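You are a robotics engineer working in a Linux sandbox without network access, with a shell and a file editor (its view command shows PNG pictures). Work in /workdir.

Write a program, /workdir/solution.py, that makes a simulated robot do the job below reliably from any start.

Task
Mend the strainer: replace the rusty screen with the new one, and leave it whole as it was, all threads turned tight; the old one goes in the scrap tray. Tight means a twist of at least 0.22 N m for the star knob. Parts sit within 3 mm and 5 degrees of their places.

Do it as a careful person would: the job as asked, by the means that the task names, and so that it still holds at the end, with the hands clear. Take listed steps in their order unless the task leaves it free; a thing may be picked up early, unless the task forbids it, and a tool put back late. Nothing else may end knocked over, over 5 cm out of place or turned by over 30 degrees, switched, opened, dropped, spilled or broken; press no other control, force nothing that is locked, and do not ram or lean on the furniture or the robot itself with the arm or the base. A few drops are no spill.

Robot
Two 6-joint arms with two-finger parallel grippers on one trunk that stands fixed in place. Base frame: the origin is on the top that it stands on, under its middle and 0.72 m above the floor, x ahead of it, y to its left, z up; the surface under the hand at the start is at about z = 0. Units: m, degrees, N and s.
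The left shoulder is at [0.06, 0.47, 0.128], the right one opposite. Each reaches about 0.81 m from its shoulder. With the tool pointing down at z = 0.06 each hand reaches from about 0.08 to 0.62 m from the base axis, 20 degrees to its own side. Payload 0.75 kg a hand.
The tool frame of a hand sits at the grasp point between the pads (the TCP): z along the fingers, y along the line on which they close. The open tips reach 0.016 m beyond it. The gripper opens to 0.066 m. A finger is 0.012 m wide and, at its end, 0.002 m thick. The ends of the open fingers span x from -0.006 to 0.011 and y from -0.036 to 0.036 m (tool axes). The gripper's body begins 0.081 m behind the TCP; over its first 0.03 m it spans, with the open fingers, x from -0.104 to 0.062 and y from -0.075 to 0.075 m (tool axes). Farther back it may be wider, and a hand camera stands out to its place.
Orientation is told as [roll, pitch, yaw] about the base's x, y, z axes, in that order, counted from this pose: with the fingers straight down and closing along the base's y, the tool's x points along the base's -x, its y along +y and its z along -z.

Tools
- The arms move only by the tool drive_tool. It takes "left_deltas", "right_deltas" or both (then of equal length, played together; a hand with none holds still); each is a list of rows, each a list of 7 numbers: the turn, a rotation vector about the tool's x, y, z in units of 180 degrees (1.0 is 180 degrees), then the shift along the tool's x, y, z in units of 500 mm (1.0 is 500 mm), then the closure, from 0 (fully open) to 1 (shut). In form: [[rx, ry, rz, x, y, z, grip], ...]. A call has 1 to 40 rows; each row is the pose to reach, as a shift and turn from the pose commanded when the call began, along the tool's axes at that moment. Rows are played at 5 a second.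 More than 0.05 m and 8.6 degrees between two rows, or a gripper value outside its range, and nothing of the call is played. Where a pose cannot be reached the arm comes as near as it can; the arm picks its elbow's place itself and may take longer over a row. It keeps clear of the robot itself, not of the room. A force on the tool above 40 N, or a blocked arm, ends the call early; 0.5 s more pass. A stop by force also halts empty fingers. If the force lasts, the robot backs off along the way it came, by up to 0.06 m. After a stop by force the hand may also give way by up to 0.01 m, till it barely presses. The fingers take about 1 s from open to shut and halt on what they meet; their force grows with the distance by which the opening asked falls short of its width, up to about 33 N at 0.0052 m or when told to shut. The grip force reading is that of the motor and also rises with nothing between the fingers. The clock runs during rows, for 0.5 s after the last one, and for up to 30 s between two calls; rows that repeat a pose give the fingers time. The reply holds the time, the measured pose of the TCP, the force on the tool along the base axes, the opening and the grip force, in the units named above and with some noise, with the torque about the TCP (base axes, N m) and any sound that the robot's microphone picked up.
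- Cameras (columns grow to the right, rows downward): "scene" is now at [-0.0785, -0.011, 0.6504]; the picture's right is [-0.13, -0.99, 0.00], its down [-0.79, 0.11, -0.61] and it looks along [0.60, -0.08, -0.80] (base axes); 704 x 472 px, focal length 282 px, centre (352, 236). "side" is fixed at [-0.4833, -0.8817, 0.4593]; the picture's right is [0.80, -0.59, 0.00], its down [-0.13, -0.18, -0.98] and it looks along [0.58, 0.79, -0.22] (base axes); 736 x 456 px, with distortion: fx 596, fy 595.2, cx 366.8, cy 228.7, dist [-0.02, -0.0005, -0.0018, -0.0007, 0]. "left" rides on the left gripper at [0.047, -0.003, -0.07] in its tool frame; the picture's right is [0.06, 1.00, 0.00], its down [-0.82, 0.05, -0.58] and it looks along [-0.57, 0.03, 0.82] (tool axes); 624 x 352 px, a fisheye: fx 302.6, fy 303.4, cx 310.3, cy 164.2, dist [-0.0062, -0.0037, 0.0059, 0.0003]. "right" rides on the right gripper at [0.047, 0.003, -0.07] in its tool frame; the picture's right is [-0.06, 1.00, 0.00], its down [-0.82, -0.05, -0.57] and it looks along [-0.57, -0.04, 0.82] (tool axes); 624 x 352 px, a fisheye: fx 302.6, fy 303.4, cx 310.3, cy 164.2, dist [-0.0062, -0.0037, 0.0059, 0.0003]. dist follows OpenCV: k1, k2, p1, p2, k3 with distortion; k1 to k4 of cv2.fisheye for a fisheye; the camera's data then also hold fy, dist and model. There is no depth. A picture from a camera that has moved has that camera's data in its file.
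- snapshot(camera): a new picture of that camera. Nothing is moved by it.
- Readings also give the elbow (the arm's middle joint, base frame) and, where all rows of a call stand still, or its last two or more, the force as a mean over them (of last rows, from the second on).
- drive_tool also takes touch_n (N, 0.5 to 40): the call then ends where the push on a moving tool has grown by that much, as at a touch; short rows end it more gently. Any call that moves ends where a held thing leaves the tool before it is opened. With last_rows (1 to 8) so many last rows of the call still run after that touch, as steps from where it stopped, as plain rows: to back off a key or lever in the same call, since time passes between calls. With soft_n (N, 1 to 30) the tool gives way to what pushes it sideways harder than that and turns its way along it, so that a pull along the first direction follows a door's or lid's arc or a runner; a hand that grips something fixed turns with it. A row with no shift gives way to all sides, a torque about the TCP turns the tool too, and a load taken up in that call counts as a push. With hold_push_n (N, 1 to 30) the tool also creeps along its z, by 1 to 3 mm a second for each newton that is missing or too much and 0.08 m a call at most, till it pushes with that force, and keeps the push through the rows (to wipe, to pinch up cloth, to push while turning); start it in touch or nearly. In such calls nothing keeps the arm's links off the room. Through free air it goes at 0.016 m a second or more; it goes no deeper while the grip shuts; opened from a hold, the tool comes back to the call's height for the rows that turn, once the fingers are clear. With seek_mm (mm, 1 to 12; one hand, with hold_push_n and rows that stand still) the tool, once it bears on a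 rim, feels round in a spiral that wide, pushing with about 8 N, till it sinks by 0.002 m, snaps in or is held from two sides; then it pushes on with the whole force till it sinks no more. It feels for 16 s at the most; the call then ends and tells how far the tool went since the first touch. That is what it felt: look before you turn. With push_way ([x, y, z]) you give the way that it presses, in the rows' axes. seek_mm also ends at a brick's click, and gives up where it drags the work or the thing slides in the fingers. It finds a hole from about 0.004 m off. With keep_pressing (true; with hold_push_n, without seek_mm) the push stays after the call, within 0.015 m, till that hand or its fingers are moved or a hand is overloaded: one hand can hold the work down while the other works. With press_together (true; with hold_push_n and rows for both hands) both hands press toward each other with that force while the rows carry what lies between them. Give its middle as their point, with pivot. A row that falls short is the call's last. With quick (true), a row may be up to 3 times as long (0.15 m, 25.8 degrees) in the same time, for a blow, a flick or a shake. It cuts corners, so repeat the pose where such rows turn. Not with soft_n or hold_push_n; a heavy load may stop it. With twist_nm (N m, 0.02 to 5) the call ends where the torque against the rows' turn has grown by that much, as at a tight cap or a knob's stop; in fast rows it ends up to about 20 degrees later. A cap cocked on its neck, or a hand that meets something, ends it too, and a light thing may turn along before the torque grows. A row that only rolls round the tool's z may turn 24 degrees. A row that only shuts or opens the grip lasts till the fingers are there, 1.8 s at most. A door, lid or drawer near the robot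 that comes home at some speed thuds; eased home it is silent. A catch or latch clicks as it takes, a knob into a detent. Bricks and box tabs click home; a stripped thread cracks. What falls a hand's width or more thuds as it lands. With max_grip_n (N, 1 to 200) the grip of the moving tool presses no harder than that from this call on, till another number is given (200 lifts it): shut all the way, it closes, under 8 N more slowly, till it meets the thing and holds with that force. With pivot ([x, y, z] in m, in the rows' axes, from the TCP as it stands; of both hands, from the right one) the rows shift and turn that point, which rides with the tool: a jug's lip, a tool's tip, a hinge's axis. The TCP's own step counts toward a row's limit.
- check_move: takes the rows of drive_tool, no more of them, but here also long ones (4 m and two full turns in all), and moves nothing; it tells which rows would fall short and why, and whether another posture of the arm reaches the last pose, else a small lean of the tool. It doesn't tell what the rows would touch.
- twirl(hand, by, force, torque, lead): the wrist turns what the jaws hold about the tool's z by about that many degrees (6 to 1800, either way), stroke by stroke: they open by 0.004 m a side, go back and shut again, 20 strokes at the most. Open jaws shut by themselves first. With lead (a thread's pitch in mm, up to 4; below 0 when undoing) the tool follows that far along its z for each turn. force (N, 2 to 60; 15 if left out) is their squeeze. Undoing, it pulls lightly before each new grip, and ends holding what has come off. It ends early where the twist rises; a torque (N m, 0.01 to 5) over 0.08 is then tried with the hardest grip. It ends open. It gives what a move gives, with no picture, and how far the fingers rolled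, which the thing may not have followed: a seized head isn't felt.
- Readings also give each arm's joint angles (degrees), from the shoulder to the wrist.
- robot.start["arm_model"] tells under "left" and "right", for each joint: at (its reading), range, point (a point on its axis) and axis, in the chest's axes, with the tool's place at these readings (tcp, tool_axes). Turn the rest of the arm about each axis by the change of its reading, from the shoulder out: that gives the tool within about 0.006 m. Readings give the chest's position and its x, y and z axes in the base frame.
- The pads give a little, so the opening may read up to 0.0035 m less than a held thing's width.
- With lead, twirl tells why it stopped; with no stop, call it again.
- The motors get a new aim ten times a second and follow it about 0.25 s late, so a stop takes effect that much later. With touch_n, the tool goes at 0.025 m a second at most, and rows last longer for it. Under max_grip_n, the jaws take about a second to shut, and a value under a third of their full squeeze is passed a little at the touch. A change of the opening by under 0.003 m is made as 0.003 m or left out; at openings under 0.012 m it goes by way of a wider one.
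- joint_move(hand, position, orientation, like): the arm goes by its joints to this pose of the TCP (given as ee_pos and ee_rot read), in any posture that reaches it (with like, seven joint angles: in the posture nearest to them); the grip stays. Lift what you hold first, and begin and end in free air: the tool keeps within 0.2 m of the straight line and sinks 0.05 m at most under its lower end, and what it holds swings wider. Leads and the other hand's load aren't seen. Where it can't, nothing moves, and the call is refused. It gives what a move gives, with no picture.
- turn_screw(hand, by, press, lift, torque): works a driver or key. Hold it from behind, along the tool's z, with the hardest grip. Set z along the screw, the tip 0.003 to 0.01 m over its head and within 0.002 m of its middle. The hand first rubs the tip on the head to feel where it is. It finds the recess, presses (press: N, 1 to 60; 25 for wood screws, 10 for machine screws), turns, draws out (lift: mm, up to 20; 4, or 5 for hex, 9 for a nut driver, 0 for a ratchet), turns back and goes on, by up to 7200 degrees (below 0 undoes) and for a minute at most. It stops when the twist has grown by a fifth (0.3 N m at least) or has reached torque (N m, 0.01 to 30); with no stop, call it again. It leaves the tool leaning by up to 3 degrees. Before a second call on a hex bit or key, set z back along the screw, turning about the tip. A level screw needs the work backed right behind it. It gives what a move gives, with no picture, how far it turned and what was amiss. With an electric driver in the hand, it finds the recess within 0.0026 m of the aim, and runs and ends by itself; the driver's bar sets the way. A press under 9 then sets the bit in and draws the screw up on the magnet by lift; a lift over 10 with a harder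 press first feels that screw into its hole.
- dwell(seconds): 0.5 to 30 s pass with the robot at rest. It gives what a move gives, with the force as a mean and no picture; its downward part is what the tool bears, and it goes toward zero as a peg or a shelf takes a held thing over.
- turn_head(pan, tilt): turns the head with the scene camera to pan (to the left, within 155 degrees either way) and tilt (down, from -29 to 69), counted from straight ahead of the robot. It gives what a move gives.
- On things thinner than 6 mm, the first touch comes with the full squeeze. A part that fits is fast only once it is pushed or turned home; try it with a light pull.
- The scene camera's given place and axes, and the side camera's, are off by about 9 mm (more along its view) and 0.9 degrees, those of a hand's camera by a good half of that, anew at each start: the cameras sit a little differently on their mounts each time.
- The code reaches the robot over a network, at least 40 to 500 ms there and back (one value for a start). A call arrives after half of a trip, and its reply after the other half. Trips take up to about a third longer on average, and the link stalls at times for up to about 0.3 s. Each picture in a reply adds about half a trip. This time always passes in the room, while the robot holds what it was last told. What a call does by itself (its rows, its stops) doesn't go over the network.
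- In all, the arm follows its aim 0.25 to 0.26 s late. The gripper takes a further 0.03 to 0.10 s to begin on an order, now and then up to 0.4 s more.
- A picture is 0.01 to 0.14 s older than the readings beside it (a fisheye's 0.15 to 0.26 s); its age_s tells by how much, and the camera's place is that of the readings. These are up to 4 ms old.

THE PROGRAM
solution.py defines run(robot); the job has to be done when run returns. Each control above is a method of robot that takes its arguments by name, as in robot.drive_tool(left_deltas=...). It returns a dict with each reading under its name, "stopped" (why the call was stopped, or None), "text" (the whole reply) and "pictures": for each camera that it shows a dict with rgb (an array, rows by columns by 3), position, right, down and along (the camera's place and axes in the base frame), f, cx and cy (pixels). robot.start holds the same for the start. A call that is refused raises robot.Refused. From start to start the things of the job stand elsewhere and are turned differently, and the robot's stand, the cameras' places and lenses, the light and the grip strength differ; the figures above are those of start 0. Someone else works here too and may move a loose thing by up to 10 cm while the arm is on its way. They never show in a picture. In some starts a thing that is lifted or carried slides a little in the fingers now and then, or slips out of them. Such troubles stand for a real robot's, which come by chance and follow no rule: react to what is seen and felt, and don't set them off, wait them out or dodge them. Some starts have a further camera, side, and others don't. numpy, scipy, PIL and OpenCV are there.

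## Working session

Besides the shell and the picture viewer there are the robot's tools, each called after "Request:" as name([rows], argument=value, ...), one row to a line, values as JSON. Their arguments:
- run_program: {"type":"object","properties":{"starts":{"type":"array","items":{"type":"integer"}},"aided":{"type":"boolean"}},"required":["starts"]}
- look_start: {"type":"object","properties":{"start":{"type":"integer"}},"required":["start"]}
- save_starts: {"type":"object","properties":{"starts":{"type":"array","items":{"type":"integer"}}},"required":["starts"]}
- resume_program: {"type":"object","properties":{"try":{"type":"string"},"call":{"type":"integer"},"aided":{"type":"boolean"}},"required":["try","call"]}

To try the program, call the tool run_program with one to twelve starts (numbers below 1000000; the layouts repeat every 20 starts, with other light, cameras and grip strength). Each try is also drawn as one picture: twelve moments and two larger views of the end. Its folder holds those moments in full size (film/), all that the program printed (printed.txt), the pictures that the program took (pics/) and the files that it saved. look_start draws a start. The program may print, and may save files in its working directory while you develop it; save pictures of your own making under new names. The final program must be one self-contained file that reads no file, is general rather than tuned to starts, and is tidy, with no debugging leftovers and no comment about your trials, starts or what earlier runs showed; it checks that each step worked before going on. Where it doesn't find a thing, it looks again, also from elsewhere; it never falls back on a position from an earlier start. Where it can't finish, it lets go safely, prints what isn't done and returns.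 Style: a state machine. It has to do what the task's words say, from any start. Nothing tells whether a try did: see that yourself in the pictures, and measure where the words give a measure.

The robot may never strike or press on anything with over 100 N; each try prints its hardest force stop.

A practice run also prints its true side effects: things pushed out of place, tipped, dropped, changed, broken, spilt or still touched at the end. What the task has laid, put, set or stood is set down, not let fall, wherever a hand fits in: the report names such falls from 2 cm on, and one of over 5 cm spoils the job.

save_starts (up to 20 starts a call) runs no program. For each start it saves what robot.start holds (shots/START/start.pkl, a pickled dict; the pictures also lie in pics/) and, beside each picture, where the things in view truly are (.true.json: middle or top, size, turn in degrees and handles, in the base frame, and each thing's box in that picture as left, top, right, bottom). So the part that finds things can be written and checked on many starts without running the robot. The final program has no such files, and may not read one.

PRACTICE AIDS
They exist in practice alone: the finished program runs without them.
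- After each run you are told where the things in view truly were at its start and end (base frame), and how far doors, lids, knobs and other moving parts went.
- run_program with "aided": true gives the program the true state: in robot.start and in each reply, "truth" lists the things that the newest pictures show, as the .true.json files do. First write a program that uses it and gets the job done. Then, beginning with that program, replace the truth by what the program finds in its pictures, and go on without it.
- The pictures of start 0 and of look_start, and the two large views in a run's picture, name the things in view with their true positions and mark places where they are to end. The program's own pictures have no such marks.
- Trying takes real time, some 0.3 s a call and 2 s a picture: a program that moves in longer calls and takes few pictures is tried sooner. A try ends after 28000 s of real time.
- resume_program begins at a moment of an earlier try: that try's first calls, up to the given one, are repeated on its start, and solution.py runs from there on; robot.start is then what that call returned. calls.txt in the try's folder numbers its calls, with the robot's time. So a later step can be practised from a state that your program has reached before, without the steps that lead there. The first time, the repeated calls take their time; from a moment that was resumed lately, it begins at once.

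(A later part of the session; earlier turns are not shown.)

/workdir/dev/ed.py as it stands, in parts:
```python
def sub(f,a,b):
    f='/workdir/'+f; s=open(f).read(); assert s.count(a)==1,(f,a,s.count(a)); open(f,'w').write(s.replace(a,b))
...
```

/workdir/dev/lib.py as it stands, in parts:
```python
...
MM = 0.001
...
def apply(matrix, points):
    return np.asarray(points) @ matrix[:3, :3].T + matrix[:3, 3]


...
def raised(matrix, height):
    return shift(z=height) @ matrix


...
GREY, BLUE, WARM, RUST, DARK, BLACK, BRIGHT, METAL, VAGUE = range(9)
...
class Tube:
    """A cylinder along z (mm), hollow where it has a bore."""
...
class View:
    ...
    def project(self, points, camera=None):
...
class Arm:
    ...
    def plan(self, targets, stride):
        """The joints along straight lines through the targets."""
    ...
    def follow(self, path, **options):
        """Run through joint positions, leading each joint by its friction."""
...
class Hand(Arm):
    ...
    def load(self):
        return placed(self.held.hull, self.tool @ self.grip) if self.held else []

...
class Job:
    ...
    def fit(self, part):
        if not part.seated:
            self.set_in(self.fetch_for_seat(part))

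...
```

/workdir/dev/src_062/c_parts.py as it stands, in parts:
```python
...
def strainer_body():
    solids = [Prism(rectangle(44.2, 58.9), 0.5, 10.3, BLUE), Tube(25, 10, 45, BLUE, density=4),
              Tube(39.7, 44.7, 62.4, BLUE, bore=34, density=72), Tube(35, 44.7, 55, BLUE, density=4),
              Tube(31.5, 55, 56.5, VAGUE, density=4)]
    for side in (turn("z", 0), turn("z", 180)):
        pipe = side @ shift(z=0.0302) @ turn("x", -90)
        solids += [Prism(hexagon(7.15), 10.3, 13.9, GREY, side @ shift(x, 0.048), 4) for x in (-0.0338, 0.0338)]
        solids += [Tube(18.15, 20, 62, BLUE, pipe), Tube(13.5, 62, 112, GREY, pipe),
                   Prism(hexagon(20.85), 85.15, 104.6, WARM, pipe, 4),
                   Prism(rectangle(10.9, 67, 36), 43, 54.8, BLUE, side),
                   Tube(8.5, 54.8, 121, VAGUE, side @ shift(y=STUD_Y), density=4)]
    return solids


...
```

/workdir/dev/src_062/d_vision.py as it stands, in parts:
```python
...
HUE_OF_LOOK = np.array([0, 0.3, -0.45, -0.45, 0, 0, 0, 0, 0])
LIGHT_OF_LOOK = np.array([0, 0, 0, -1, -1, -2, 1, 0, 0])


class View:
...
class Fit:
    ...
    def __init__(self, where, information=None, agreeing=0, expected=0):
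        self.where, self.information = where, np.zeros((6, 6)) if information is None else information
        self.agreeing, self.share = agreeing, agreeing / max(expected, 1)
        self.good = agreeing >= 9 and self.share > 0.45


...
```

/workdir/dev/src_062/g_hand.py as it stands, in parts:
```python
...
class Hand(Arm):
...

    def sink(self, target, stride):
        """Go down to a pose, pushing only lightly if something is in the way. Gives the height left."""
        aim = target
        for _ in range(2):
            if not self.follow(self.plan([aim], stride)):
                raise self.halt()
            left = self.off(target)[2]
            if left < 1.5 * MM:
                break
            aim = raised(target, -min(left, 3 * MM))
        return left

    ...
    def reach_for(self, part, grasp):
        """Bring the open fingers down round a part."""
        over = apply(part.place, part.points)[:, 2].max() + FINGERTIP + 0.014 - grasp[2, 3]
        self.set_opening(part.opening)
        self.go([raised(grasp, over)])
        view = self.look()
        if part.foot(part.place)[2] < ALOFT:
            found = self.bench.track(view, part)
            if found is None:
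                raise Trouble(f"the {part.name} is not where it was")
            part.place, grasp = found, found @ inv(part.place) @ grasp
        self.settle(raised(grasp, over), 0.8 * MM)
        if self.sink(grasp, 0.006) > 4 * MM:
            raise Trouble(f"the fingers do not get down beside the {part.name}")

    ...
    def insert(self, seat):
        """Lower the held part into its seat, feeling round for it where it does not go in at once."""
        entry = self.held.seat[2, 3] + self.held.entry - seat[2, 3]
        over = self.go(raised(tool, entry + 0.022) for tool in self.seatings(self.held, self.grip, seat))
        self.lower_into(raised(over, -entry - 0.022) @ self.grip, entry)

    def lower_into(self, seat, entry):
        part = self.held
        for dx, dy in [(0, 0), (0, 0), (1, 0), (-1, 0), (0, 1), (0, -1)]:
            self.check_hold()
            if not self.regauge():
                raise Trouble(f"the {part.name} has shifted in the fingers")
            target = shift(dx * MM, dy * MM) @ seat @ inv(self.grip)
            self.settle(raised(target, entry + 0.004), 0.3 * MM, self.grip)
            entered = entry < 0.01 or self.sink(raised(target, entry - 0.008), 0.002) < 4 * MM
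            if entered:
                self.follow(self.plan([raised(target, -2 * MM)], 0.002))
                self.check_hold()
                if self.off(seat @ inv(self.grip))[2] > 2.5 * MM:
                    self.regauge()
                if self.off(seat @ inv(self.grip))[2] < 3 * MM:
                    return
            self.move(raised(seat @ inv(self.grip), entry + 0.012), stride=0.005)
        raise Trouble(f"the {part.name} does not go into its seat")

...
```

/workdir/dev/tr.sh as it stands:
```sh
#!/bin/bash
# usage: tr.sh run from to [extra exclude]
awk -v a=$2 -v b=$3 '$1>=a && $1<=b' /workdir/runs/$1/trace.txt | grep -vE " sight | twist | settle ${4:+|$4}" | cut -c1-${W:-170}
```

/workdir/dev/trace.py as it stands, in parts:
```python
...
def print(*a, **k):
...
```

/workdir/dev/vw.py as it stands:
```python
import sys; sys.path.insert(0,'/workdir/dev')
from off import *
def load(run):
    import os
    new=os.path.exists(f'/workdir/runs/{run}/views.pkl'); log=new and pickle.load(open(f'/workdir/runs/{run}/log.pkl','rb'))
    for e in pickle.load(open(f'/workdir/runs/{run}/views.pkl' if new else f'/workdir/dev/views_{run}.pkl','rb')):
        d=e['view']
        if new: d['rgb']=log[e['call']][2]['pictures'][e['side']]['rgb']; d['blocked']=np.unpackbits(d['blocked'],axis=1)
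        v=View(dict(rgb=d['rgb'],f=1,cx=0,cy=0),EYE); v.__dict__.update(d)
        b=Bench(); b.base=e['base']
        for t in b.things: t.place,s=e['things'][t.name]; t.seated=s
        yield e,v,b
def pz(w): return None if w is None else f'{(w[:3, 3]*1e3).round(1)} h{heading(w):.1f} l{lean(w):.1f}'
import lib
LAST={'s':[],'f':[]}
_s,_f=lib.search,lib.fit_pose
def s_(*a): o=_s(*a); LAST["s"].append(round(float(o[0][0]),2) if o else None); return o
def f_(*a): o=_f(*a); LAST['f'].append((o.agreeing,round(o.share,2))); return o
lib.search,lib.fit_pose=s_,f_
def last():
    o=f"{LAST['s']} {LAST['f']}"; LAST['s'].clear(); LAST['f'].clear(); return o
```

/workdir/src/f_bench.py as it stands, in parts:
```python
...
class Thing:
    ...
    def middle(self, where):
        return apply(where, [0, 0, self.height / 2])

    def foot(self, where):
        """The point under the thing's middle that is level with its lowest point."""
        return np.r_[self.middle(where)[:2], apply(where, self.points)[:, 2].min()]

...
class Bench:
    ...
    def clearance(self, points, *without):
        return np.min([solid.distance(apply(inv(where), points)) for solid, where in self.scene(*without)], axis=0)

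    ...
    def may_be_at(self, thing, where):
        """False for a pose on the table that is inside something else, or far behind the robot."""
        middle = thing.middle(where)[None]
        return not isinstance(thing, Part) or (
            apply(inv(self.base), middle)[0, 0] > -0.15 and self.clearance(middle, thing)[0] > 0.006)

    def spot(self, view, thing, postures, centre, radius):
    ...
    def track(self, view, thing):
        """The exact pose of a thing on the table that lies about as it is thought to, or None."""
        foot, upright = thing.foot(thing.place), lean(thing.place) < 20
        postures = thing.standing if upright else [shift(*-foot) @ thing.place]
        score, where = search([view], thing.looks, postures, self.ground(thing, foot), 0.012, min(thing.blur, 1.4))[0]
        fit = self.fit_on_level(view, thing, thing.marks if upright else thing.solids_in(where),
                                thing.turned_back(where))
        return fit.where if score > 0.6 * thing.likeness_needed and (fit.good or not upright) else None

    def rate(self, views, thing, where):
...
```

```bash
cd /workdir && cat dev/show.py | head -30; python3 - <<'E'
import pickle
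log=pickle.load(open('runs/063_start153/log.pkl','rb'))
for i in (212,213,241,242,396,397,398):
    e=log[i]; r=e[2]; print(i,e[0],len(e[1].get('left_deltas',[])),r.get('left_ee_pos'),r.get('left_ee_rot'),r.get('left_ft_force'),r.get('left_torque'), [x for x in r['text'].split('\n') if 'sound' in x or 'stop' in x])
E
python3 dev/show.py view/a.png 2 1.3 063_start153:205 063_start153:211 063_start153:240 063_start153:394
```

```text
"""usage: show.py out cols scale RUN:call[:thing] ...   draws the looks with the believed scene"""
import sys; sys.path.insert(0,'/workdir/dev')
from vw import *
out,cols,scale=sys.argv[1],int(sys.argv[2]),float(sys.argv[3]); ims=[]; cache={}
for a in sys.argv[4:]:
    run,call,*name=a.split(':')
    if run not in cache: cache={run:{e['call']:(e,v,b) for e,v,b in load(run)}}
    e,v,b=cache[run][int(call)]
    im=cv2.resize(v.rgb,None,fx=scale,fy=scale,interpolation=cv2.INTER_CUBIC)
    for t in b.things:
        if name and name[0] in t.name and t.place is not None:
            for p in v.project(apply(t.place,t.points)): cv2.circle(im,tuple(((p+.5)*scale-.5).round().astype(int)),1,(0,255,0),-1)
    cv2.putText(im,a,(4,14),0,0.5,(255,255,0),1); ims.append(im)
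while len(ims)%cols: ims.append(ims[0]*0)
cv2.imwrite(out,np.vstack([np.hstack(ims[i:i+cols]) for i in range(0,len(ims),cols)])[...,::-1])
212 drive_tool 8 [0.165, 0.1961, 0.065] [-1.0, 0.4, -50.5] [0.0, 1.2, 2.1] [-0.05, -0.01, -0.01] []
213 drive_tool 8 [0.1658, 0.1951, 0.0434] [-1.4, -0.2, -51.7] [-1.8, 3.5, -0.4] [-0.2, -0.12, -0.07] ['stops so far: 1, the hardest at 60 N', 'stopped in row 8 (left hand): the force on the tool passed its limit at 60 N (the readings are from after the stop); the commanded pose is now the measured one']
241 drive_tool 9 [0.1663, 0.1967, 0.0657] [-1.5, 40.3, 11.6] [-0.5, -0.2, 2.9] [-0.02, 0.13, 0.0] ['stops so far: 1, the hardest at 60 N']
242 drive_tool 8 [0.1678, 0.1968, 0.0503] [-5.8, 40.5, 7.5] [-0.9, 4.4, 4.3] [-0.28, -0.13, 0.15] ['stops so far: 2, the hardest at 60 N', 'stopped in row 8 (left hand): the force on the tool passed its limit at 50 N (the readings are from after the stop); the commanded pose is now the measured one']
396 drive_tool 8 [0.1525, 0.1848, 0.0637] [0.1, -22.9, -47.1] [-0.5, -1.4, 3.8] [0.19, 0.03, 0.11] ['stops so far: 2, the hardest at 60 N']
397 drive_tool 8 [0.1536, 0.1836, 0.0639] [-0.2, -23.4, -46.8] [-1.1, 1.2, 4.1] [0.15, -0.03, 0.12] ['stops so far: 2, the hardest at 60 N']
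398 drive_tool 8 [0.1534, 0.1835, 0.0512] [-0.2, -24.4, -47.4] [0.0, 2.9, -1.6] [-0.25, 0.03, -0.11] ['stops so far: 3, the hardest at 76 N', 'stopped in row 6 (left hand): the force on the tool passed its limit at 76 N (the readings are from after the stop); the commanded pose is now the measured one']Traceback (most recent call last):
  File "/workdir/dev/show.py", line 8, in <module>
    e,v,b=cache[run][int(call)]
          ~~~~~~~~~~^^^^^^^^^^^
KeyError: 205
```

View /workdir/view/a.png

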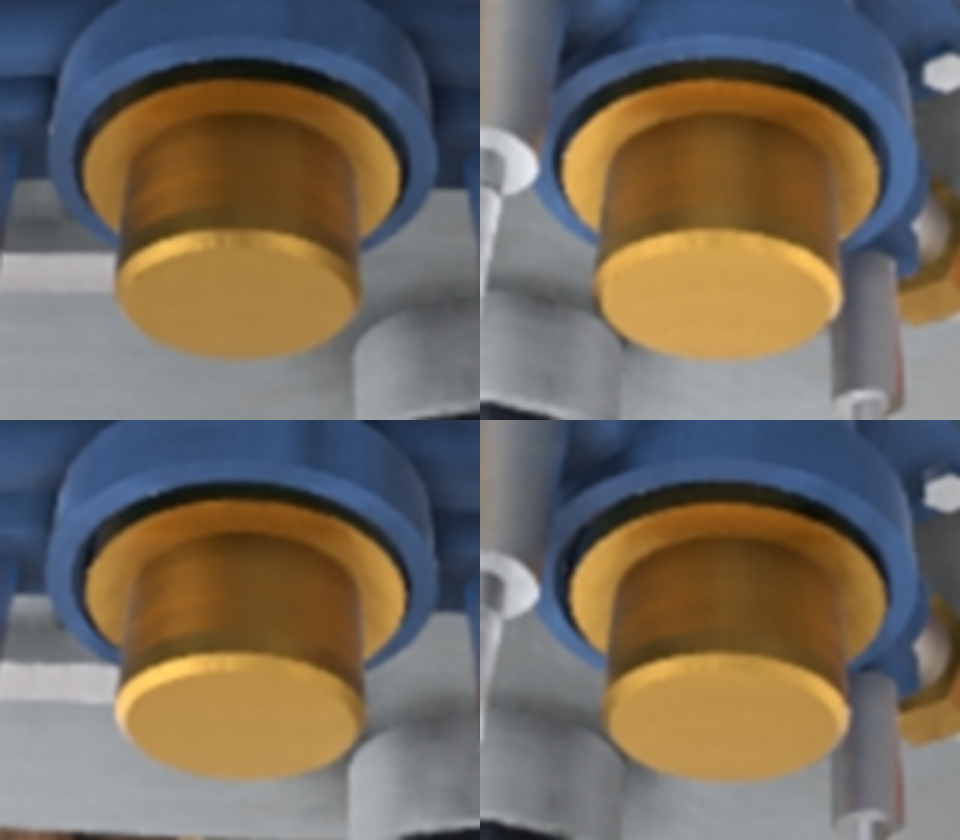

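```bash
cd /workdir && grep " sight " runs/063_start153/trace.txt | awk '$1>200 && $1<400 {print $1}' | tr '\n' ' '; python3 dev/show.py view/a.png 2 1.3 063_start153:206:left 063_start153:211:left 063_start153:240:left 063_start153:394:left
```

```text
203 206 208 211 220 222 225 228 230 233 235 237 240 247 249 252 255 257 260 262 264 272 275 277 281 283 288 290 293 296 299 302 305 308 311 314 318 322 324 326 329 331 335 337 339 342 345 348 351 354 356 358 361 363 365 368 370 372 375 378 381 383 386 388 390 394 
```

View /workdir/view/a.png

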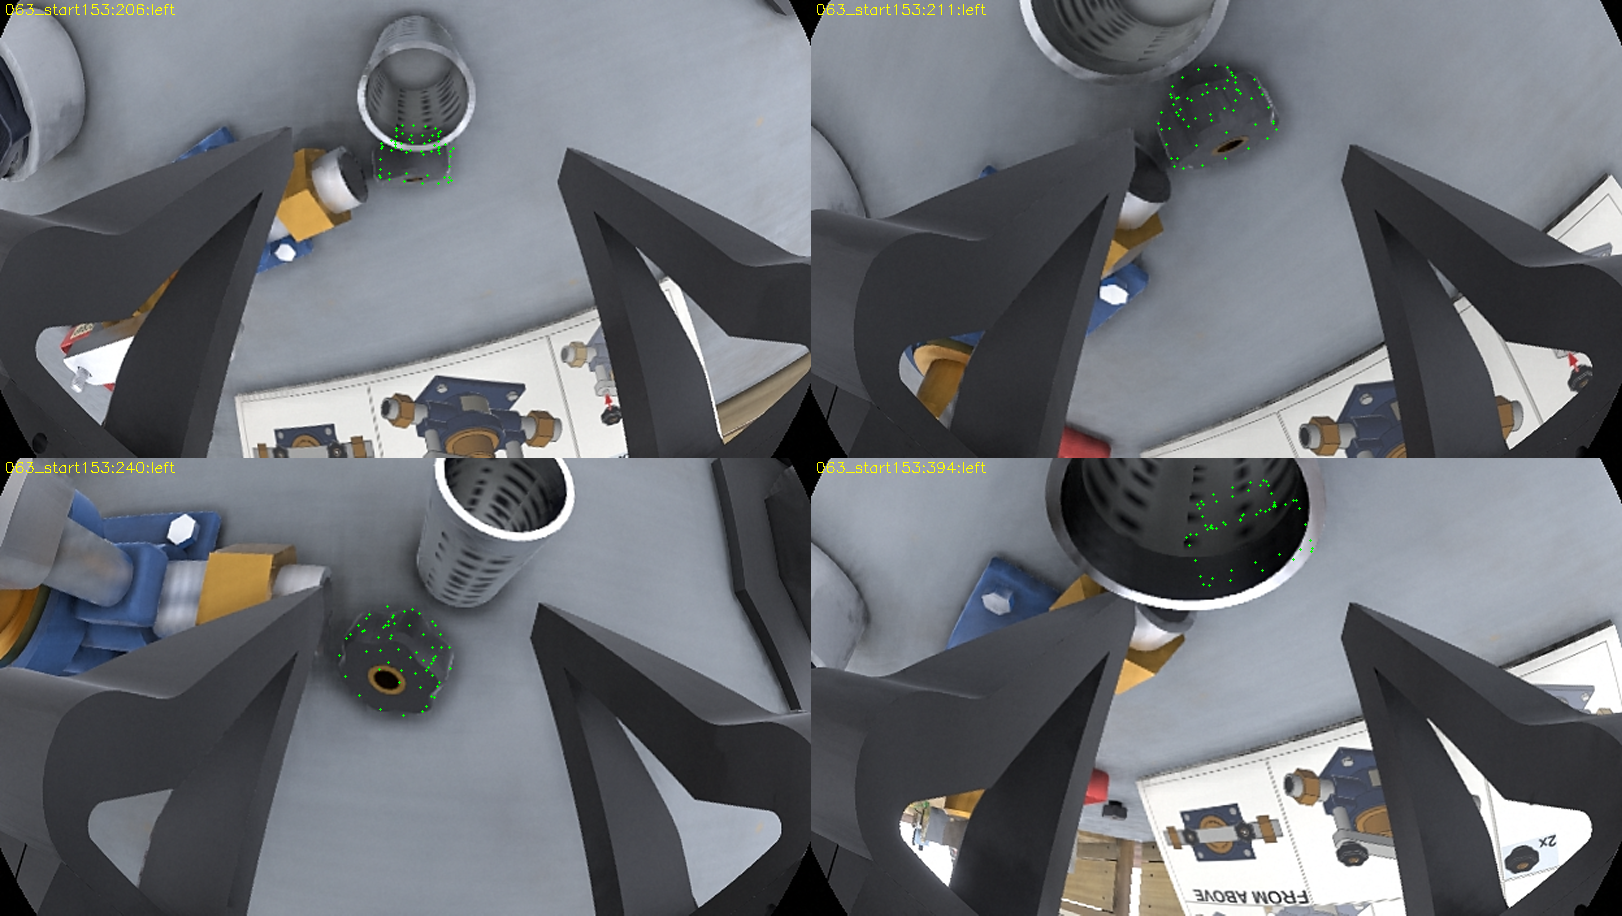

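```bash
cd /workdir && cat > dev/t63.py <<'E'
from vw import *
ims=[]
L={e['call']:(e,v,b) for e,v,b in load('063_start153')}
R={e['call']:(e,v,b) for e,v,b in load('063_start150')}
for (e,v,b),sgn in ((L[240],1),(L[206],1),(L[208],1),(R[167],-1),(R[169],-1),(R[171],-1)):
    s=5; im=cv2.resize(v.rgb,None,fx=s,fy=s,interpolation=cv2.INTER_CUBIC)
    a=np.linspace(0,2*np.pi,40)
    for y,c in ((112,(0,255,0)),(118,(255,255,0)),(124,(255,0,255))):
        for p in v.project(np.c_[13.5*np.cos(a),0*a+sgn*y,30.2+13.5*np.sin(a)]*MM): cv2.circle(im,tuple(((p+.5)*s-.5).round().astype(int)),2,c,-1)
    c=((v.project(np.array([0,sgn*.11,.03]))+.5)*s).astype(int)
    im=cv2.copyMakeBorder(im,600,600,600,600,cv2.BORDER_CONSTANT); c+=600
    ims.append(im[c[1]-200:c[1]+200,c[0]-230:c[0]+230])
cv2.imwrite('view/a.png',np.vstack([np.hstack(ims[:3]),np.hstack(ims[3:])])[...,::-1])
E
python3 dev/t63.py
```

```text
(no output)
```

View /workdir/view/a.png

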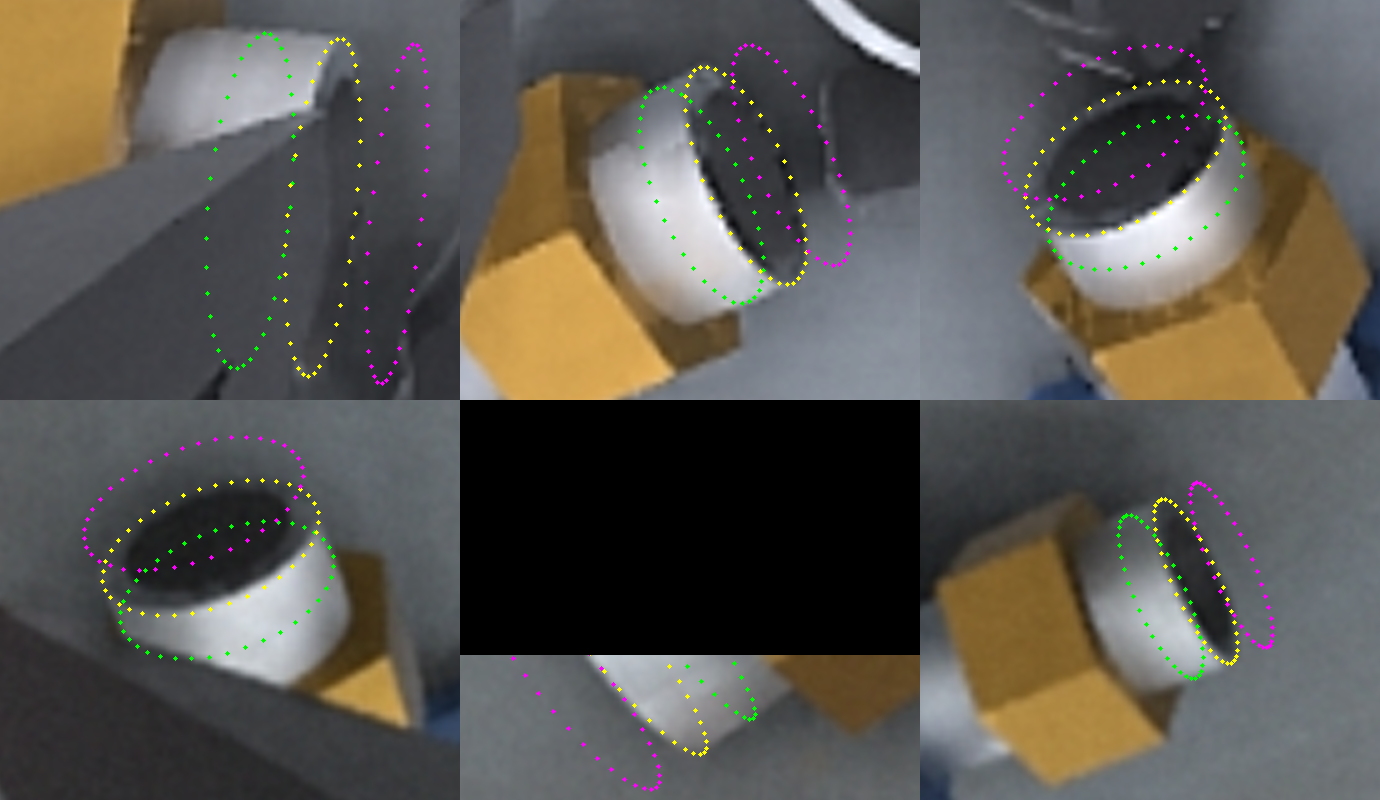

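```bash
cd /workdir; W=210 dev/tr.sh 063_start151 205 306 " go " ; echo ....; W=190 dev/tr.sh 063_start151 460 660 " go | spot | rate" | head -50
```

```text
206 t463 sink [ 0.   0.  -0.6] F [0.1, -2.6, 4.1]
208 t468 lift cover grip [ 0.1 -0.6 33. ] h-135.1 l179.9 w 0.0467
208 t468 ## INJECT cover row 3 of 32
209 t473 ## trouble: the left arm was halted: injected
217 t490   rate cover 3 0.72 [-1.1  2.2 55.4] h-179 l26
220 t510 spot cover [] [0.16] [[-653, 38, -692, -31.0, 108]]
220 t510 located cover [-1.1  2.2 55.4] h-179 l26 [[-653, 38, -692, -31.0, 108]]
220 t510 rough left 0 []
220 t510 rough right 0 []
220 t510 ## trouble: there is no way to grip the cover
223 t527 leaflet [ 306.9 -119.4    0. ] h3.5 l0.0 (164, 0.94) 0.95 [[304, -119, 133, -85.0, 0]]
240 t612 spot cover [] [0.15] [[-653, 38, -692, -31.0, 108]]
243 t628 spot cover [] [0.2] [[-653, 38, -692, -31.0, 108]]
246 t628 spot cover [] [0.19] [[-653, 38, -692, -31.0, 108]]
249 t638 spot cover [] [0.15] [[-653, 38, -692, -31.0, 108]]
253 t654 spot cover [] [0.16] [[-653, 38, -692, -31.0, 108]]
258 t677 spot cover [] [0.18] [[-653, 38, -692, -31.0, 108]]
261 t688 spot cover [] [0.14] [[-653, 38, -692, -31.0, 108]]
264 t697 spot cover [] [0.17] [[-653, 38, -692, -31.0, 108]]
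268 t715 spot cover [] [0.15] [[-653, 38, -692, -31.0, 108]]
271 t726 spot cover [] [0.13] [[-653, 38, -692, -31.0, 108]]
275 t739 spot cover [] [0.15] [[-653, 38, -692, -31.0, 108]]
278 t750 spot cover [] [0.09] [[-653, 38, -692, -31.0, 108]]
282 t764 spot cover [] [0.11] [[-653, 38, -692, -31.0, 108]]
286 t777 spot cover [] [0.13] [[-653, 38, -692, -31.0, 108]]
290 t790 spot cover [] [0.22] [[-653, 38, -692, -31.0, 108]]
293 t800 spot cover [] [0.19] [[-653, 38, -692, -31.0, 108]]
296 t809 spot cover [] [0.14] [[-653, 38, -692, -31.0, 108]]
300 t821 spot cover [] [0.09] [[-653, 38, -692, -31.0, 108]]
303 t832 spot cover [] [0.24] [[-653, 38, -692, -31.0, 108]]
306 t842 spot cover [] [0.08] [[-653, 38, -692, -31.0, 108]]
306 t842 ## trouble: the cover is not to be found
....
463 t1382 ## trouble: the cover is not to be found
468 t1392 leaflet [ 307.1 -119.6    0. ] h3.2 l0.0 (160, 0.92) 0.95 None
544 t1672 located cover [-0.9  0.3 59. ] h1 l11 [[-653, 38, -692, -31.0, 108]]
544 t1672 rough left 51 ('[-2.6 -6.9 74.2] h-29.3 l168.0', np.float64(0.6))
544 t1672 rough left 51 ('[-2.6 -6.9 74.2] h-29.3 l168.0', np.float64(0.6))
550 t1704 sink [ 0.3 -0.4  1.1] F [0.9, -2.6, 4.4]
552 t1714 lift cover grip [-0.5  1.9 33.5] h-90.2 l172.8 w 0.0347
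561 t1738 regauge False [-0.5  1.9 33.5] h-90.2 l172.8 part [320.2 241.7  21.8] h60.1 l6.7 [[-653, 38, -692, -31.0, 108]]
656 t2043 ## trouble: the cover is not to be found
```

View /workdir/runs/063_start151/film.png

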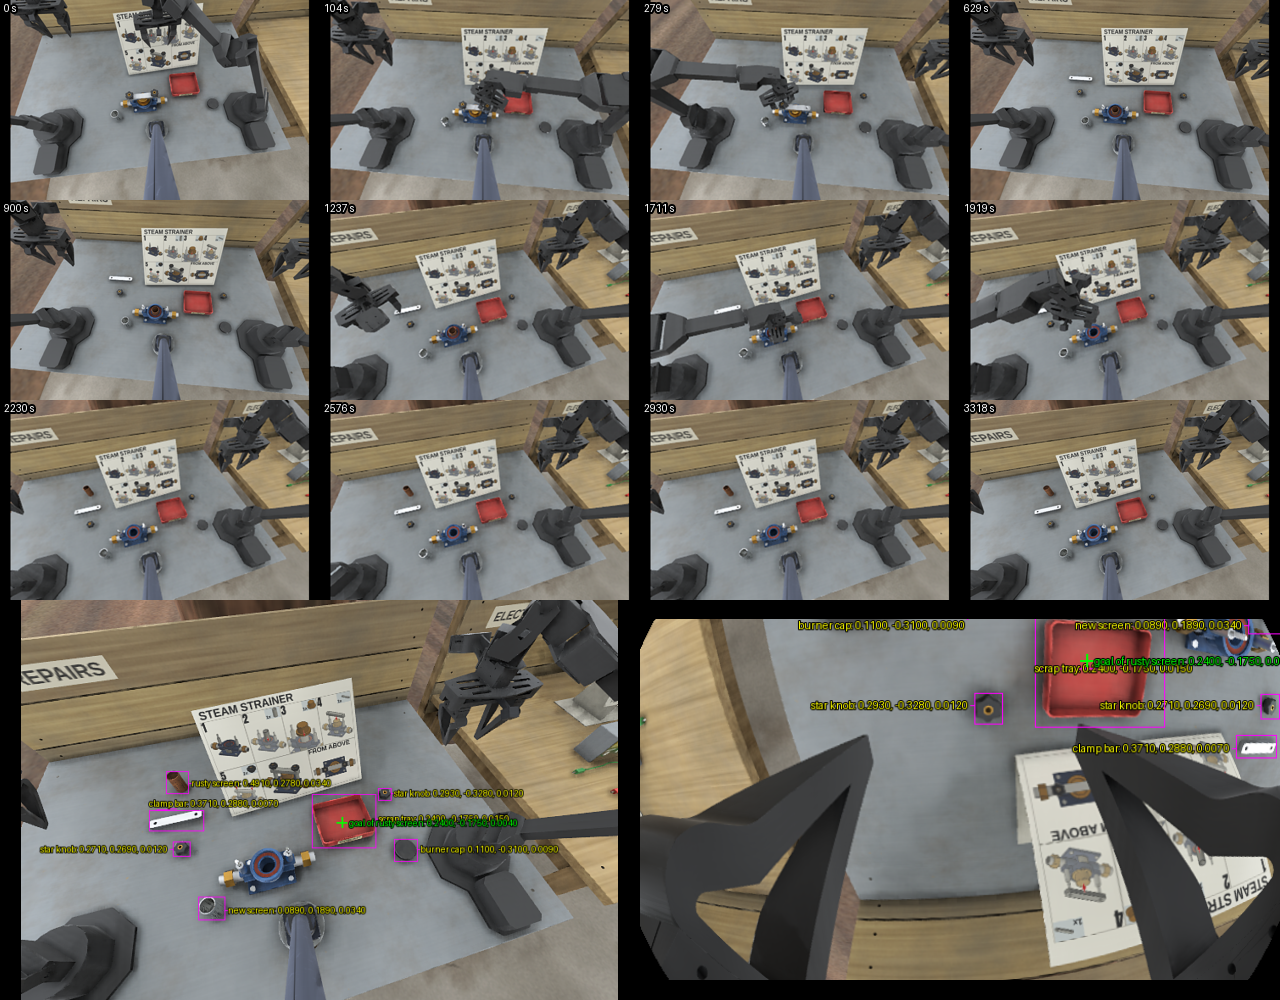

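```bash
cd /workdir && W=200 dev/tr.sh 063_start152 185 250 " rate| spot"; python3 - <<'E'
import pickle
log=pickle.load(open('runs/063_start152/log.pkl','rb'))
for i in (210,211,228,229):
    e=log[i]; r=e[2]; print(i,e[0],[x for x in r['text'].split('\n') if 'reach' in x or 'stop' in x], r.get('left_joint angles'), r.get('right_joint angles'))
E
```

```text
185 t610 left go [-39.5 -92.5 148.3] h90.0 l180.0 off [-0.1 -0.3 -4.2] w 0.066 [ 79.  36.  53.   1.  92. 166.]
186 t610 left go None off False w 0.066 [ 79.  36.  53.   1.  92. 166.]
188 t621 left go [-160.   40.  255.] h-90.0 l180.0 off [-0.3  0.2  2.4] w 0.066 [92.  4. 79.  1. 97.  0.]
190 t638 left go [  0.6 299.3 330. ] h-0.2 l180.0 off [-3.8  3.3  2.3] w 0.066 [ 39. -30.  98.   1. 112.  37.]
193 t649 right go [-116.3  -86.9  108.3] h120.0 l180.0 off [-1.7 -1.3 -5.7] w 0.066 [ 86.  18.  90.   1.  74. -33.]
196 t659 right go [-116.3  -17.6  108.3] h-120.0 l180.0 off [ 0.   0.4 -4.1] w 0.066 [  87.   31.   68.    1.   82. -152.]
197 t659 right go None off False w 0.066 [  86.   32.   67.    2.   82. -152.]
199 t677 right go [  -1.6 -420.7  330. ] h-0.2 l180.0 off [-3.3 -2.1  3.5] w 0.066 [ 34. -33.  99.   2. 113.  35.]
200 t678 left go None off False w 0.066 [ 39. -31.  98.   1. 112.  37.]
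201 t683 left go [-138.7   33.9  148.3] h-90.0 l180.0 off [-1.6 -0.1 -2.2] w 0.066 [90.  7. 97.  0. 77. -3.]
203 t691 left go [-78.7 -26.1 148.3] h180.0 l180.0 off [ 0.1 -0.2 -3.8] w 0.066 [  82.   19.   80.    1.   82. -101.]
204 t691 left go None off False w 0.066 [  82.   19.   80.    1.   82. -101.]
204 t691 located right star knob [-139.4  -25.9   16.4] h-102 l90 [[0, 56, 118, -91.0, 0], [-139, -25, 16, -8.0, 90]]
204 t691 rough right 3 ('[-133.3  -28.4   25.5] h-161.7 l156.0', np.float64(1.5))
206 t707 left go [  0.6 299.3 330. ] h-0.2 l180.0 off [-2.1  2.6  1.9] w 0.066 [ 39. -30.  97.   1. 112.  37.]
206 t707 rough right 7 ('[-140.8  -16.9   25.5] h48.3 l156.0', np.float64(0.5))
208 t717 right go [-135.   -24.8   62.8] h-11.7 l156.0 off [-3.1  3.7  4.7] w 0.051 [80. 31. 79. 26. 71. 83.]
209 t717 track right star knob [-147.8  -31.1   16.5] h-104.1 l90.0 [0.47] (14, 0.31) [[0, 56, 118, -91.0, 0], [-139, -25, 16, -8.0, 90]]
211 t720 ## trouble: the right arm was halted: it can go no farther
214 t730 right go [  -1.6 -420.7  330. ] h-0.2 l180.0 off [-3.4 -1.1  2.3] w 0.051 [ 34. -32.  98.   2. 114.  36.]
216 t737 left go [-145.    20.   108.4] h-90.0 l180.0 off [-1.3  0.4 -4.8] w 0.066 [91. 12. 99.  0. 70. -2.]
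217 t737 left go None off False w 0.066 [91. 12. 99.  0. 70. -2.]
218 t745 left go [-85.  -20.  148.4] h180.0 l180.0 off [-0.  -1.4 -2.3] w 0.066 [  82.   18.   81.    1.   82. -100.]
219 t745 left go None off False w 0.066 [  82.   18.   81.    1.   82. -100.]
219 t745 located right star knob [-139.4  -25.2   16.4] h-100 l90 [[0, 56, 118, -91.0, 0], [-139, -25, 16, -8.0, 90]]
219 t745 rough left 5 ('[-134.9  -18.3   24. ] h-130.3 l140.0', np.float64(-0.9))
219 t745 rough left 5 ('[-134.9  -18.3   24. ] h-130.3 l140.0', np.float64(-0.9))
221 t761 left go [-139.5  -14.4   62.8] h49.7 l140.0 off [ 0.6 -0.4 -0.2] w 0.051 [ 75.  11. 119.  57.  40.  80.]
222 t761 track right star knob [-147.4  -32.    16.3] h-100.2 l90.0 [0.35] (12, 0.35) [[0, 56, 118, -91.0, 0], [-139, -25, 16, -8.0, 90]]
229 t774 ## trouble: the left arm was halted: it can go no farther
232 t784 left go [  0.6 299.3 330. ] h-0.2 l180.0 off [-3.6  3.1  3.6] w 0.051 [ 39. -30.  97.   1. 113.  37.]
235 t784 leaflet [294.5  14.2   0. ] h-5.9 l0.0 (197, 0.93) 0.94 [[293, 12, 133, -97.0, 0]]
237 t804 left go [-145.4   19.2  108.2] h-90.0 l180.0 off [-1.5 -0.7 -5.4] w 0.066 [90. 12. 98.  1. 71. -2.]
238 t804 left go None off False w 0.066 [90. 12. 98.  1. 71. -2.]
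239 t812 left go [-85.4 -20.8 148.2] h180.0 l180.0 off [-0.4 -0.  -5.5] w 0.066 [  82.   18.   82.    1.   81. -100.]
240 t812 left go None off False w 0.066 [  82.   18.   82.    1.   81. -100.]
240 t812 located right star knob [-139.1  -25.9   16.4] h-99 l90 [[0, 56, 118, -91.0, 0], [-139, -25, 16, -8.0, 90]]
240 t812 rough left 4 ('[-139.4  -15.1   24. ] h-128.8 l140.0', np.float64(0.9))
240 t812 rough left 4 ('[-139.4  -15.1   24. ] h-128.8 l140.0', np.float64(0.9))
242 t824 left go [-139.4  -15.1   62.8] h-128.8 l140.0 off [ 1.   0.7 -1.5] w 0.051 [ 76.  11. 119.  58.  38. -99.]
243 t824 track right star knob [-140.9  -34.8   15.9] h-100.0 l90.0 [0.55] (35, 0.74) [[0, 56, 118, -91.0, 0], [-139, -25, 16, -8.0, 90]]
245 t828 sink [-0.5  0.1 -0.2] F [1.5, -1.8, 3.8]
247 t832 lift right star knob grip [-13.8   5.8  18.5] h39.4 l123.7 w 0.0226
248 t852 left go [-122.2   42.3   48.4] h135.0 l139.8 off [-3.3 -1.3  3.6] w 0.0224 [104.   5. 131. -62.  38. -73.]
210 drive_tool ["right hand out of reach, approached as far as the arm can: row 6 (row 6: the arm would meet the robot's body; short by 0.004 m and 0.0 degrees)"] [38.5, -30.0, 0.0, 97.8, 1.4, 111.9, 36.5] [80.1, 31.1, 0.0, 79.3, 27.2, 70.1, 86.3]
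211 joint_move [] [38.5, -30.0, 0.0, 97.8, 1.4, 111.9, 36.5] [80.2, 31.3, 0.0, 79.3, 27.4, 70.1, 86.3]
228 drive_tool ["left hand out of reach, approached as far as the arm can: row 3 (row 3: the arm would meet the robot's body; short by 0.007 m and 0.0 degrees)"] [76.5, 11.5, 0.0, 120.4, 59.5, 38.1, 78.2] [34.2, -32.5, 0.0, 98.7, 1.9, 113.6, 35.9]
229 joint_move [] [76.5, 11.5, 0.0, 120.4, 59.6, 38.1, 78.2] [34.2, -32.5, 0.0, 98.7, 1.9, 113.6, 35.9]
```

```bash
cd /workdir && python3 - <<'E'
import sys
sys.path.insert(0,'/workdir/dev')
from ed import *
sub('src/c_parts.py','Tube(13.5, 62, 112, GREY, pipe)','Tube(13.5, 62, 118, GREY, pipe)')
sub('src/g_hand.py','''    def sink(self, target, stride):
        """Go down to a pose, pushing only lightly if something is in the way. Gives the height left."""
        aim = target
        for _ in range(2):
            if not self.follow(self.plan([aim], stride)):''','''    def sink(self, target):
        """Go down to a pose, slowly in case something is in the way. Gives the height left."""
        aim = target
        for _ in range(2):
            if not self.follow(self.plan([aim], 0.002)):''')
sub('src/g_hand.py','self.sink(grasp, 0.006)','self.sink(grasp)')
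sub('src/g_hand.py','self.sink(raised(target, entry - 0.008), 0.002)','self.sink(raised(target, entry - 0.008))')
sub('src/f_bench.py','''        middle = thing.middle(where)[None]
        return not isinstance(thing, Part) or (
            apply(inv(self.base), middle)[0, 0] > -0.15 and self.clearance(middle, thing)[0] > 0.006)
''','''        core = np.array([thing.middle(where), thing.foot(where) + [0, 0, 0.005]])
        return not isinstance(thing, Part) or (
            apply(inv(self.base), core)[0, 0] > -0.15 and (self.clearance(core, thing) > (0.006, 0)).all())
''')
sub('src/f_bench.py','''        return fit.where if score > 0.6 * thing.likeness_needed and (fit.good or not upright) else None
''','''        if score < 0.6 * thing.likeness_needed or (upright and not fit.good):
            return None
        return fit.where if fit.agreeing >= FEWEST_EDGES else thing.place
''')
sub('src/d_vision.py','self.good = agreeing >= 9 and self.share > 0.45','self.good = agreeing >= FEWEST_EDGES and self.share > 0.45')
sub('src/d_vision.py','''LIGHT_OF_LOOK = np.array([0, 0, 0, -1, -1, -2, 1, 0, 0])
''','''LIGHT_OF_LOOK = np.array([0, 0, 0, -1, -1, -2, 1, 0, 0])
FEWEST_EDGES = 9
''')
E
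./mk.sh; python3 dev/lint.py; grep -n "sink" src/*.py; ./mk.sh dev/trace.py dev/inject.py
```

```text
unknown attrs {'joint_move', 'dwell', 'drive_tool', 'turn_head', 'snapshot', 'Enum'}
unknown names set()
unused set()
unused local edges {'eye'}
long []
src/g_hand.py:253:    def sink(self, target):
src/g_hand.py:308:        if self.sink(grasp) > 4 * MM:
src/g_hand.py:414:            entered = entry < 0.01 or self.sink(raised(target, entry - 0.008)) < 4 * MM
```

Request:
run_program(starts=[153,156,157,158,159,162], aided=true)

```text
start 153: the program ran to its end; ended at 1641 s after 645 calls; force stops 0; side effects: none; picture: runs/064_start153/film.png
truly, at the start (base frame, m): new screen middle [0.12, 0.213, 0.034], turned -5.0 degrees; strainer cover middle [0.15, 0.05, 0.075], turned -90.0 degrees; clamp bar middle [0.15, 0.05, 0.1], turned -90.0 degrees; star knob middle [0.15, 0.106, 0.118], turned -90.0 degrees; star knob middle [0.15, -0.006, 0.118], turned -90.0 degrees; scrap tray top [0.24, -0.175, 0.004], turned -90.0 degrees; leaflet middle [0.426, 0.118, 0.133], turned -91.0 degrees; burner cap middle [0.11, -0.31, 0.009], turned -102.0 degrees; scrap tray middle [0.24, -0.175, 0.015], turned -90.0 degrees
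truly, at the end (base frame, m): new screen middle [0.151, 0.049, 0.05], turned 12.0 degrees; strainer cover middle [0.151, 0.049, 0.075], turned -90.0 degrees; clamp bar middle [0.15, 0.049, 0.1], turned -91.0 degrees; star knob middle [0.15, 0.106, 0.119], turned 90.0 degrees; star knob middle [0.15, -0.006, 0.119], turned -167.0 degrees; rusty screen middle [0.24, -0.174, 0.038], turned -105.0 degrees; scrap tray top [0.24, -0.175, 0.004], turned -90.0 degrees; burner cap middle [0.11, -0.31, 0.009], turned -102.0 degrees; scrap tray middle [0.24, -0.175, 0.015], turned -90.0 degrees; leaflet middle [0.426, 0.118, 0.133], turned -91.0 degrees
90 INJECT right star knob row 1 of 23
91 trouble: the right arm was halted: injected
193 INJECT left star knob row 3 of 17
194 trouble: the left arm was halted: injected
261 INJECT clamp bar row 0 of 17
262 trouble: the left arm was halted: injected
505 trouble: the right star knob is not where it was
calls 646 clock 1641.3 real 1446 cpu 168

start 156: the program ran to its end; ended at 1661 s after 650 calls; force stops 0; side effects: none; picture: runs/064_start156/film.png
truly, at the start (base frame, m): new screen middle [0.302, 0.259, 0.034], turned 169.0 degrees; strainer cover middle [0.2, 0.0, 0.075], turned -90.0 degrees; clamp bar middle [0.2, 0.0, 0.1], turned -90.0 degrees; star knob middle [0.2, 0.056, 0.118], turned -90.0 degrees; star knob middle [0.2, -0.056, 0.118], turned -90.0 degrees; scrap tray top [0.29, -0.225, 0.004], turned -90.0 degrees; leaflet middle [0.481, 0.106, 0.133], turned -85.0 degrees; scrap tray middle [0.29, -0.225, 0.015], turned -90.0 degrees; burner cap middle [0.16, -0.36, 0.009], turned -102.0 degrees
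truly, at the end (base frame, m): new screen middle [0.2, 0.0, 0.05], turned 139.0 degrees; strainer cover middle [0.201, 0.0, 0.075], turned -85.0 degrees; clamp bar middle [0.2, 0.001, 0.1], turned -91.0 degrees; star knob middle [0.2, 0.056, 0.119], turned 158.0 degrees; star knob middle [0.2, -0.056, 0.119], turned -180.0 degrees; rusty screen middle [0.29, -0.224, 0.038], turned -103.0 degrees; scrap tray top [0.29, -0.225, 0.004], turned -90.0 degrees; burner cap middle [0.16, -0.36, 0.009], turned -102.0 degrees; scrap tray middle [0.29, -0.225, 0.015], turned -90.0 degrees; leaflet middle [0.482, 0.106, 0.133], turned -85.0 degrees
70 INJECT right star knob row 3 of 22
71 trouble: the right arm was halted: injected
212 INJECT clamp bar row 2 of 11
213 trouble: the left arm was halted: injected
253 INJECT cover row 0 of 11
254 trouble: the left arm was halted: injected
calls 651 clock 1660.8 real 1432 cpu 141

start 157: the program ran to its end; ended at 1215 s after 498 calls; force stops 0; side effects: none; picture: runs/064_start157/film.png
truly, at the start (base frame, m): new screen middle [0.222, 0.165, 0.034], turned -12.0 degrees; strainer cover middle [0.15, 0.05, 0.075], turned -90.0 degrees; clamp bar middle [0.15, 0.05, 0.1], turned -90.0 degrees; star knob middle [0.15, 0.106, 0.118], turned -90.0 degrees; star knob middle [0.15, -0.006, 0.118], turned -90.0 degrees; scrap tray top [0.24, -0.175, 0.004], turned -90.0 degrees; leaflet middle [0.464, -0.013, 0.133], turned -99.0 degrees; scrap tray middle [0.24, -0.175, 0.015], turned -90.0 degrees; burner cap middle [0.11, -0.31, 0.009], turned -102.0 degrees
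truly, at the end (base frame, m): new screen middle [0.15, 0.05, 0.05], turned -42.0 degrees; strainer cover middle [0.151, 0.049, 0.075], turned -90.0 degrees; clamp bar middle [0.15, 0.049, 0.1], turned -91.0 degrees; star knob middle [0.15, 0.106, 0.119], turned -25.0 degrees; star knob middle [0.15, -0.006, 0.119], turned 34.0 degrees; rusty screen middle [0.239, -0.175, 0.038], turned -105.0 degrees; scrap tray top [0.24, -0.175, 0.004], turned -90.0 degrees; burner cap middle [0.11, -0.31, 0.009], turned -102.0 degrees; scrap tray middle [0.24, -0.175, 0.015], turned -90.0 degrees
calls 499 clock 1214.9 real 1066 cpu 85

start 158: the program ran to its end; ended at 1364 s after 576 calls; force stops 0; side effects: none; picture: runs/064_start158/film.png
truly, at the start (base frame, m): new screen middle [0.085, 0.121, 0.034], turned 16.0 degrees; strainer cover middle [0.2, 0.1, 0.075], turned -90.0 degrees; clamp bar middle [0.2, 0.1, 0.1], turned -90.0 degrees; star knob middle [0.2, 0.156, 0.118], turned -90.0 degrees; star knob middle [0.2, 0.044, 0.118], turned -90.0 degrees; scrap tray top [0.29, -0.125, 0.004], turned -90.0 degrees; leaflet middle [0.45, 0.233, 0.133], turned -91.0 degrees; burner cap middle [0.16, -0.26, 0.009], turned -102.0 degrees
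truly, at the end (base frame, m): new screen middle [0.201, 0.1, 0.05], turned 32.0 degrees; strainer cover middle [0.201, 0.1, 0.075], turned -89.0 degrees; clamp bar middle [0.2, 0.099, 0.1], turned -91.0 degrees; star knob middle [0.2, 0.156, 0.119], turned -138.0 degrees; star knob middle [0.2, 0.044, 0.119], turned 39.0 degrees; rusty screen middle [0.289, -0.125, 0.038], turned -85.0 degrees; scrap tray top [0.29, -0.125, 0.004], turned -90.0 degrees; burner cap middle [0.16, -0.26, 0.009], turned -102.0 degrees; leaflet middle [0.45, 0.233, 0.133], turned -91.0 degrees; scrap tray middle [0.29, -0.125, 0.015], turned -90.0 degrees
69 INJECT right star knob row 1 of 20
70 trouble: the left arm was halted: injected
184 INJECT clamp bar row 2 of 11
185 trouble: the left arm was halted: injected
223 INJECT cover row 1 of 11
224 trouble: the left arm was halted: injected
calls 577 clock 1364.0 real 1216 cpu 108

start 159: the program ran to its end; ended at 1834 s after 695 calls; force stops 0; side effects: none; picture: runs/064_start159/film.png
truly, at the start (base frame, m): new screen middle [0.06, 0.099, 0.034], turned 175.0 degrees; strainer cover middle [0.2, 0.1, 0.075], turned -90.0 degrees; clamp bar middle [0.2, 0.1, 0.1], turned -90.0 degrees; star knob middle [0.2, 0.156, 0.118], turned -90.0 degrees; star knob middle [0.2, 0.044, 0.118], turned -90.0 degrees; scrap tray top [0.29, -0.125, 0.004], turned -90.0 degrees; leaflet middle [0.501, 0.062, 0.133], turned -86.0 degrees; burner cap middle [0.16, -0.26, 0.009], turned -102.0 degrees
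truly, at the end (base frame, m): new screen middle [0.201, 0.099, 0.05], turned 22.0 degrees; strainer cover middle [0.2, 0.099, 0.075], turned -91.0 degrees; clamp bar middle [0.2, 0.099, 0.1], turned -91.0 degrees; star knob middle [0.2, 0.156, 0.119], turned 41.0 degrees; star knob middle [0.2, 0.044, 0.119], turned -141.0 degrees; rusty screen middle [0.288, -0.121, 0.038], turned -106.0 degrees; scrap tray top [0.29, -0.125, 0.004], turned -90.0 degrees; burner cap middle [0.16, -0.26, 0.009], turned -102.0 degrees; scrap tray middle [0.29, -0.125, 0.015], turned -90.0 degrees
132 INJECT left star knob row 2 of 17
133 trouble: the left arm was halted: injected
242 INJECT rusty screen row 0 of 14
243 trouble: the right arm was halted: injected
296 trouble: the new screen is not where it was
323 INJECT new screen row 0 of 5
324 trouble: the left arm was halted: injected
348 trouble: the left arm was halted: stopped in row 5 (left hand): the held thing left the tool; the commanded pose is now the measured one
calls 696 clock 1833.8 real 1608 cpu 213

start 162: the program ran to its end; ended at 3409 s after 882 calls; force stops 0; side effects: none; picture: runs/064_start162/film.png
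truly, at the start (base frame, m): new screen middle [0.237, 0.174, 0.034], turned 94.0 degrees; strainer cover middle [0.1, 0.1, 0.075], turned -90.0 degrees; clamp bar middle [0.1, 0.1, 0.1], turned -90.0 degrees; star knob middle [0.1, 0.156, 0.118], turned -90.0 degrees; star knob middle [0.1, 0.044, 0.118], turned -90.0 degrees; scrap tray top [0.19, -0.125, 0.004], turned -90.0 degrees; leaflet middle [0.415, 0.122, 0.133], turned -78.0 degrees; burner cap middle [0.06, -0.26, 0.009], turned -102.0 degrees
truly, at the end (base frame, m): new screen middle [0.234, 0.18, 0.034], turned 96.0 degrees; strainer cover middle [0.1, 0.1, 0.075], turned -90.0 degrees; clamp bar middle [-0.191, 0.117, 0.007], turned -81.0 degrees; star knob middle [0.34, 0.44, 0.012], turned 164.0 degrees; star knob middle [0.241, 0.061, 0.012], turned 45.0 degrees; scrap tray top [0.19, -0.125, 0.004], turned -90.0 degrees; leaflet middle [0.422, 0.129, 0.133], turned -80.0 degrees; burner cap middle [0.06, -0.26, 0.009], turned -102.0 degrees; scrap tray middle [0.19, -0.125, 0.015], turned -90.0 degrees
201 INJECT left star knob row 5 of 29
202 trouble: the left arm was halted: injected
338 trouble: the left star knob is not where it was
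377 trouble: the left star knob is not where it was
514 trouble: the right arm was halted: stopped in row 4 (right hand): the held thing left the tool; the commanded pose is now the measured one
740 trouble: the left arm was halted: stopped in row 5 (left hand): the held thing left the tool; the commanded pose is now the measured one
760 trouble: the fingers missed the clamp bar
786 trouble: the clamp bar is not where it was
LATE
calls 883 clock 3409.1 real 3553 cpu 1417
```

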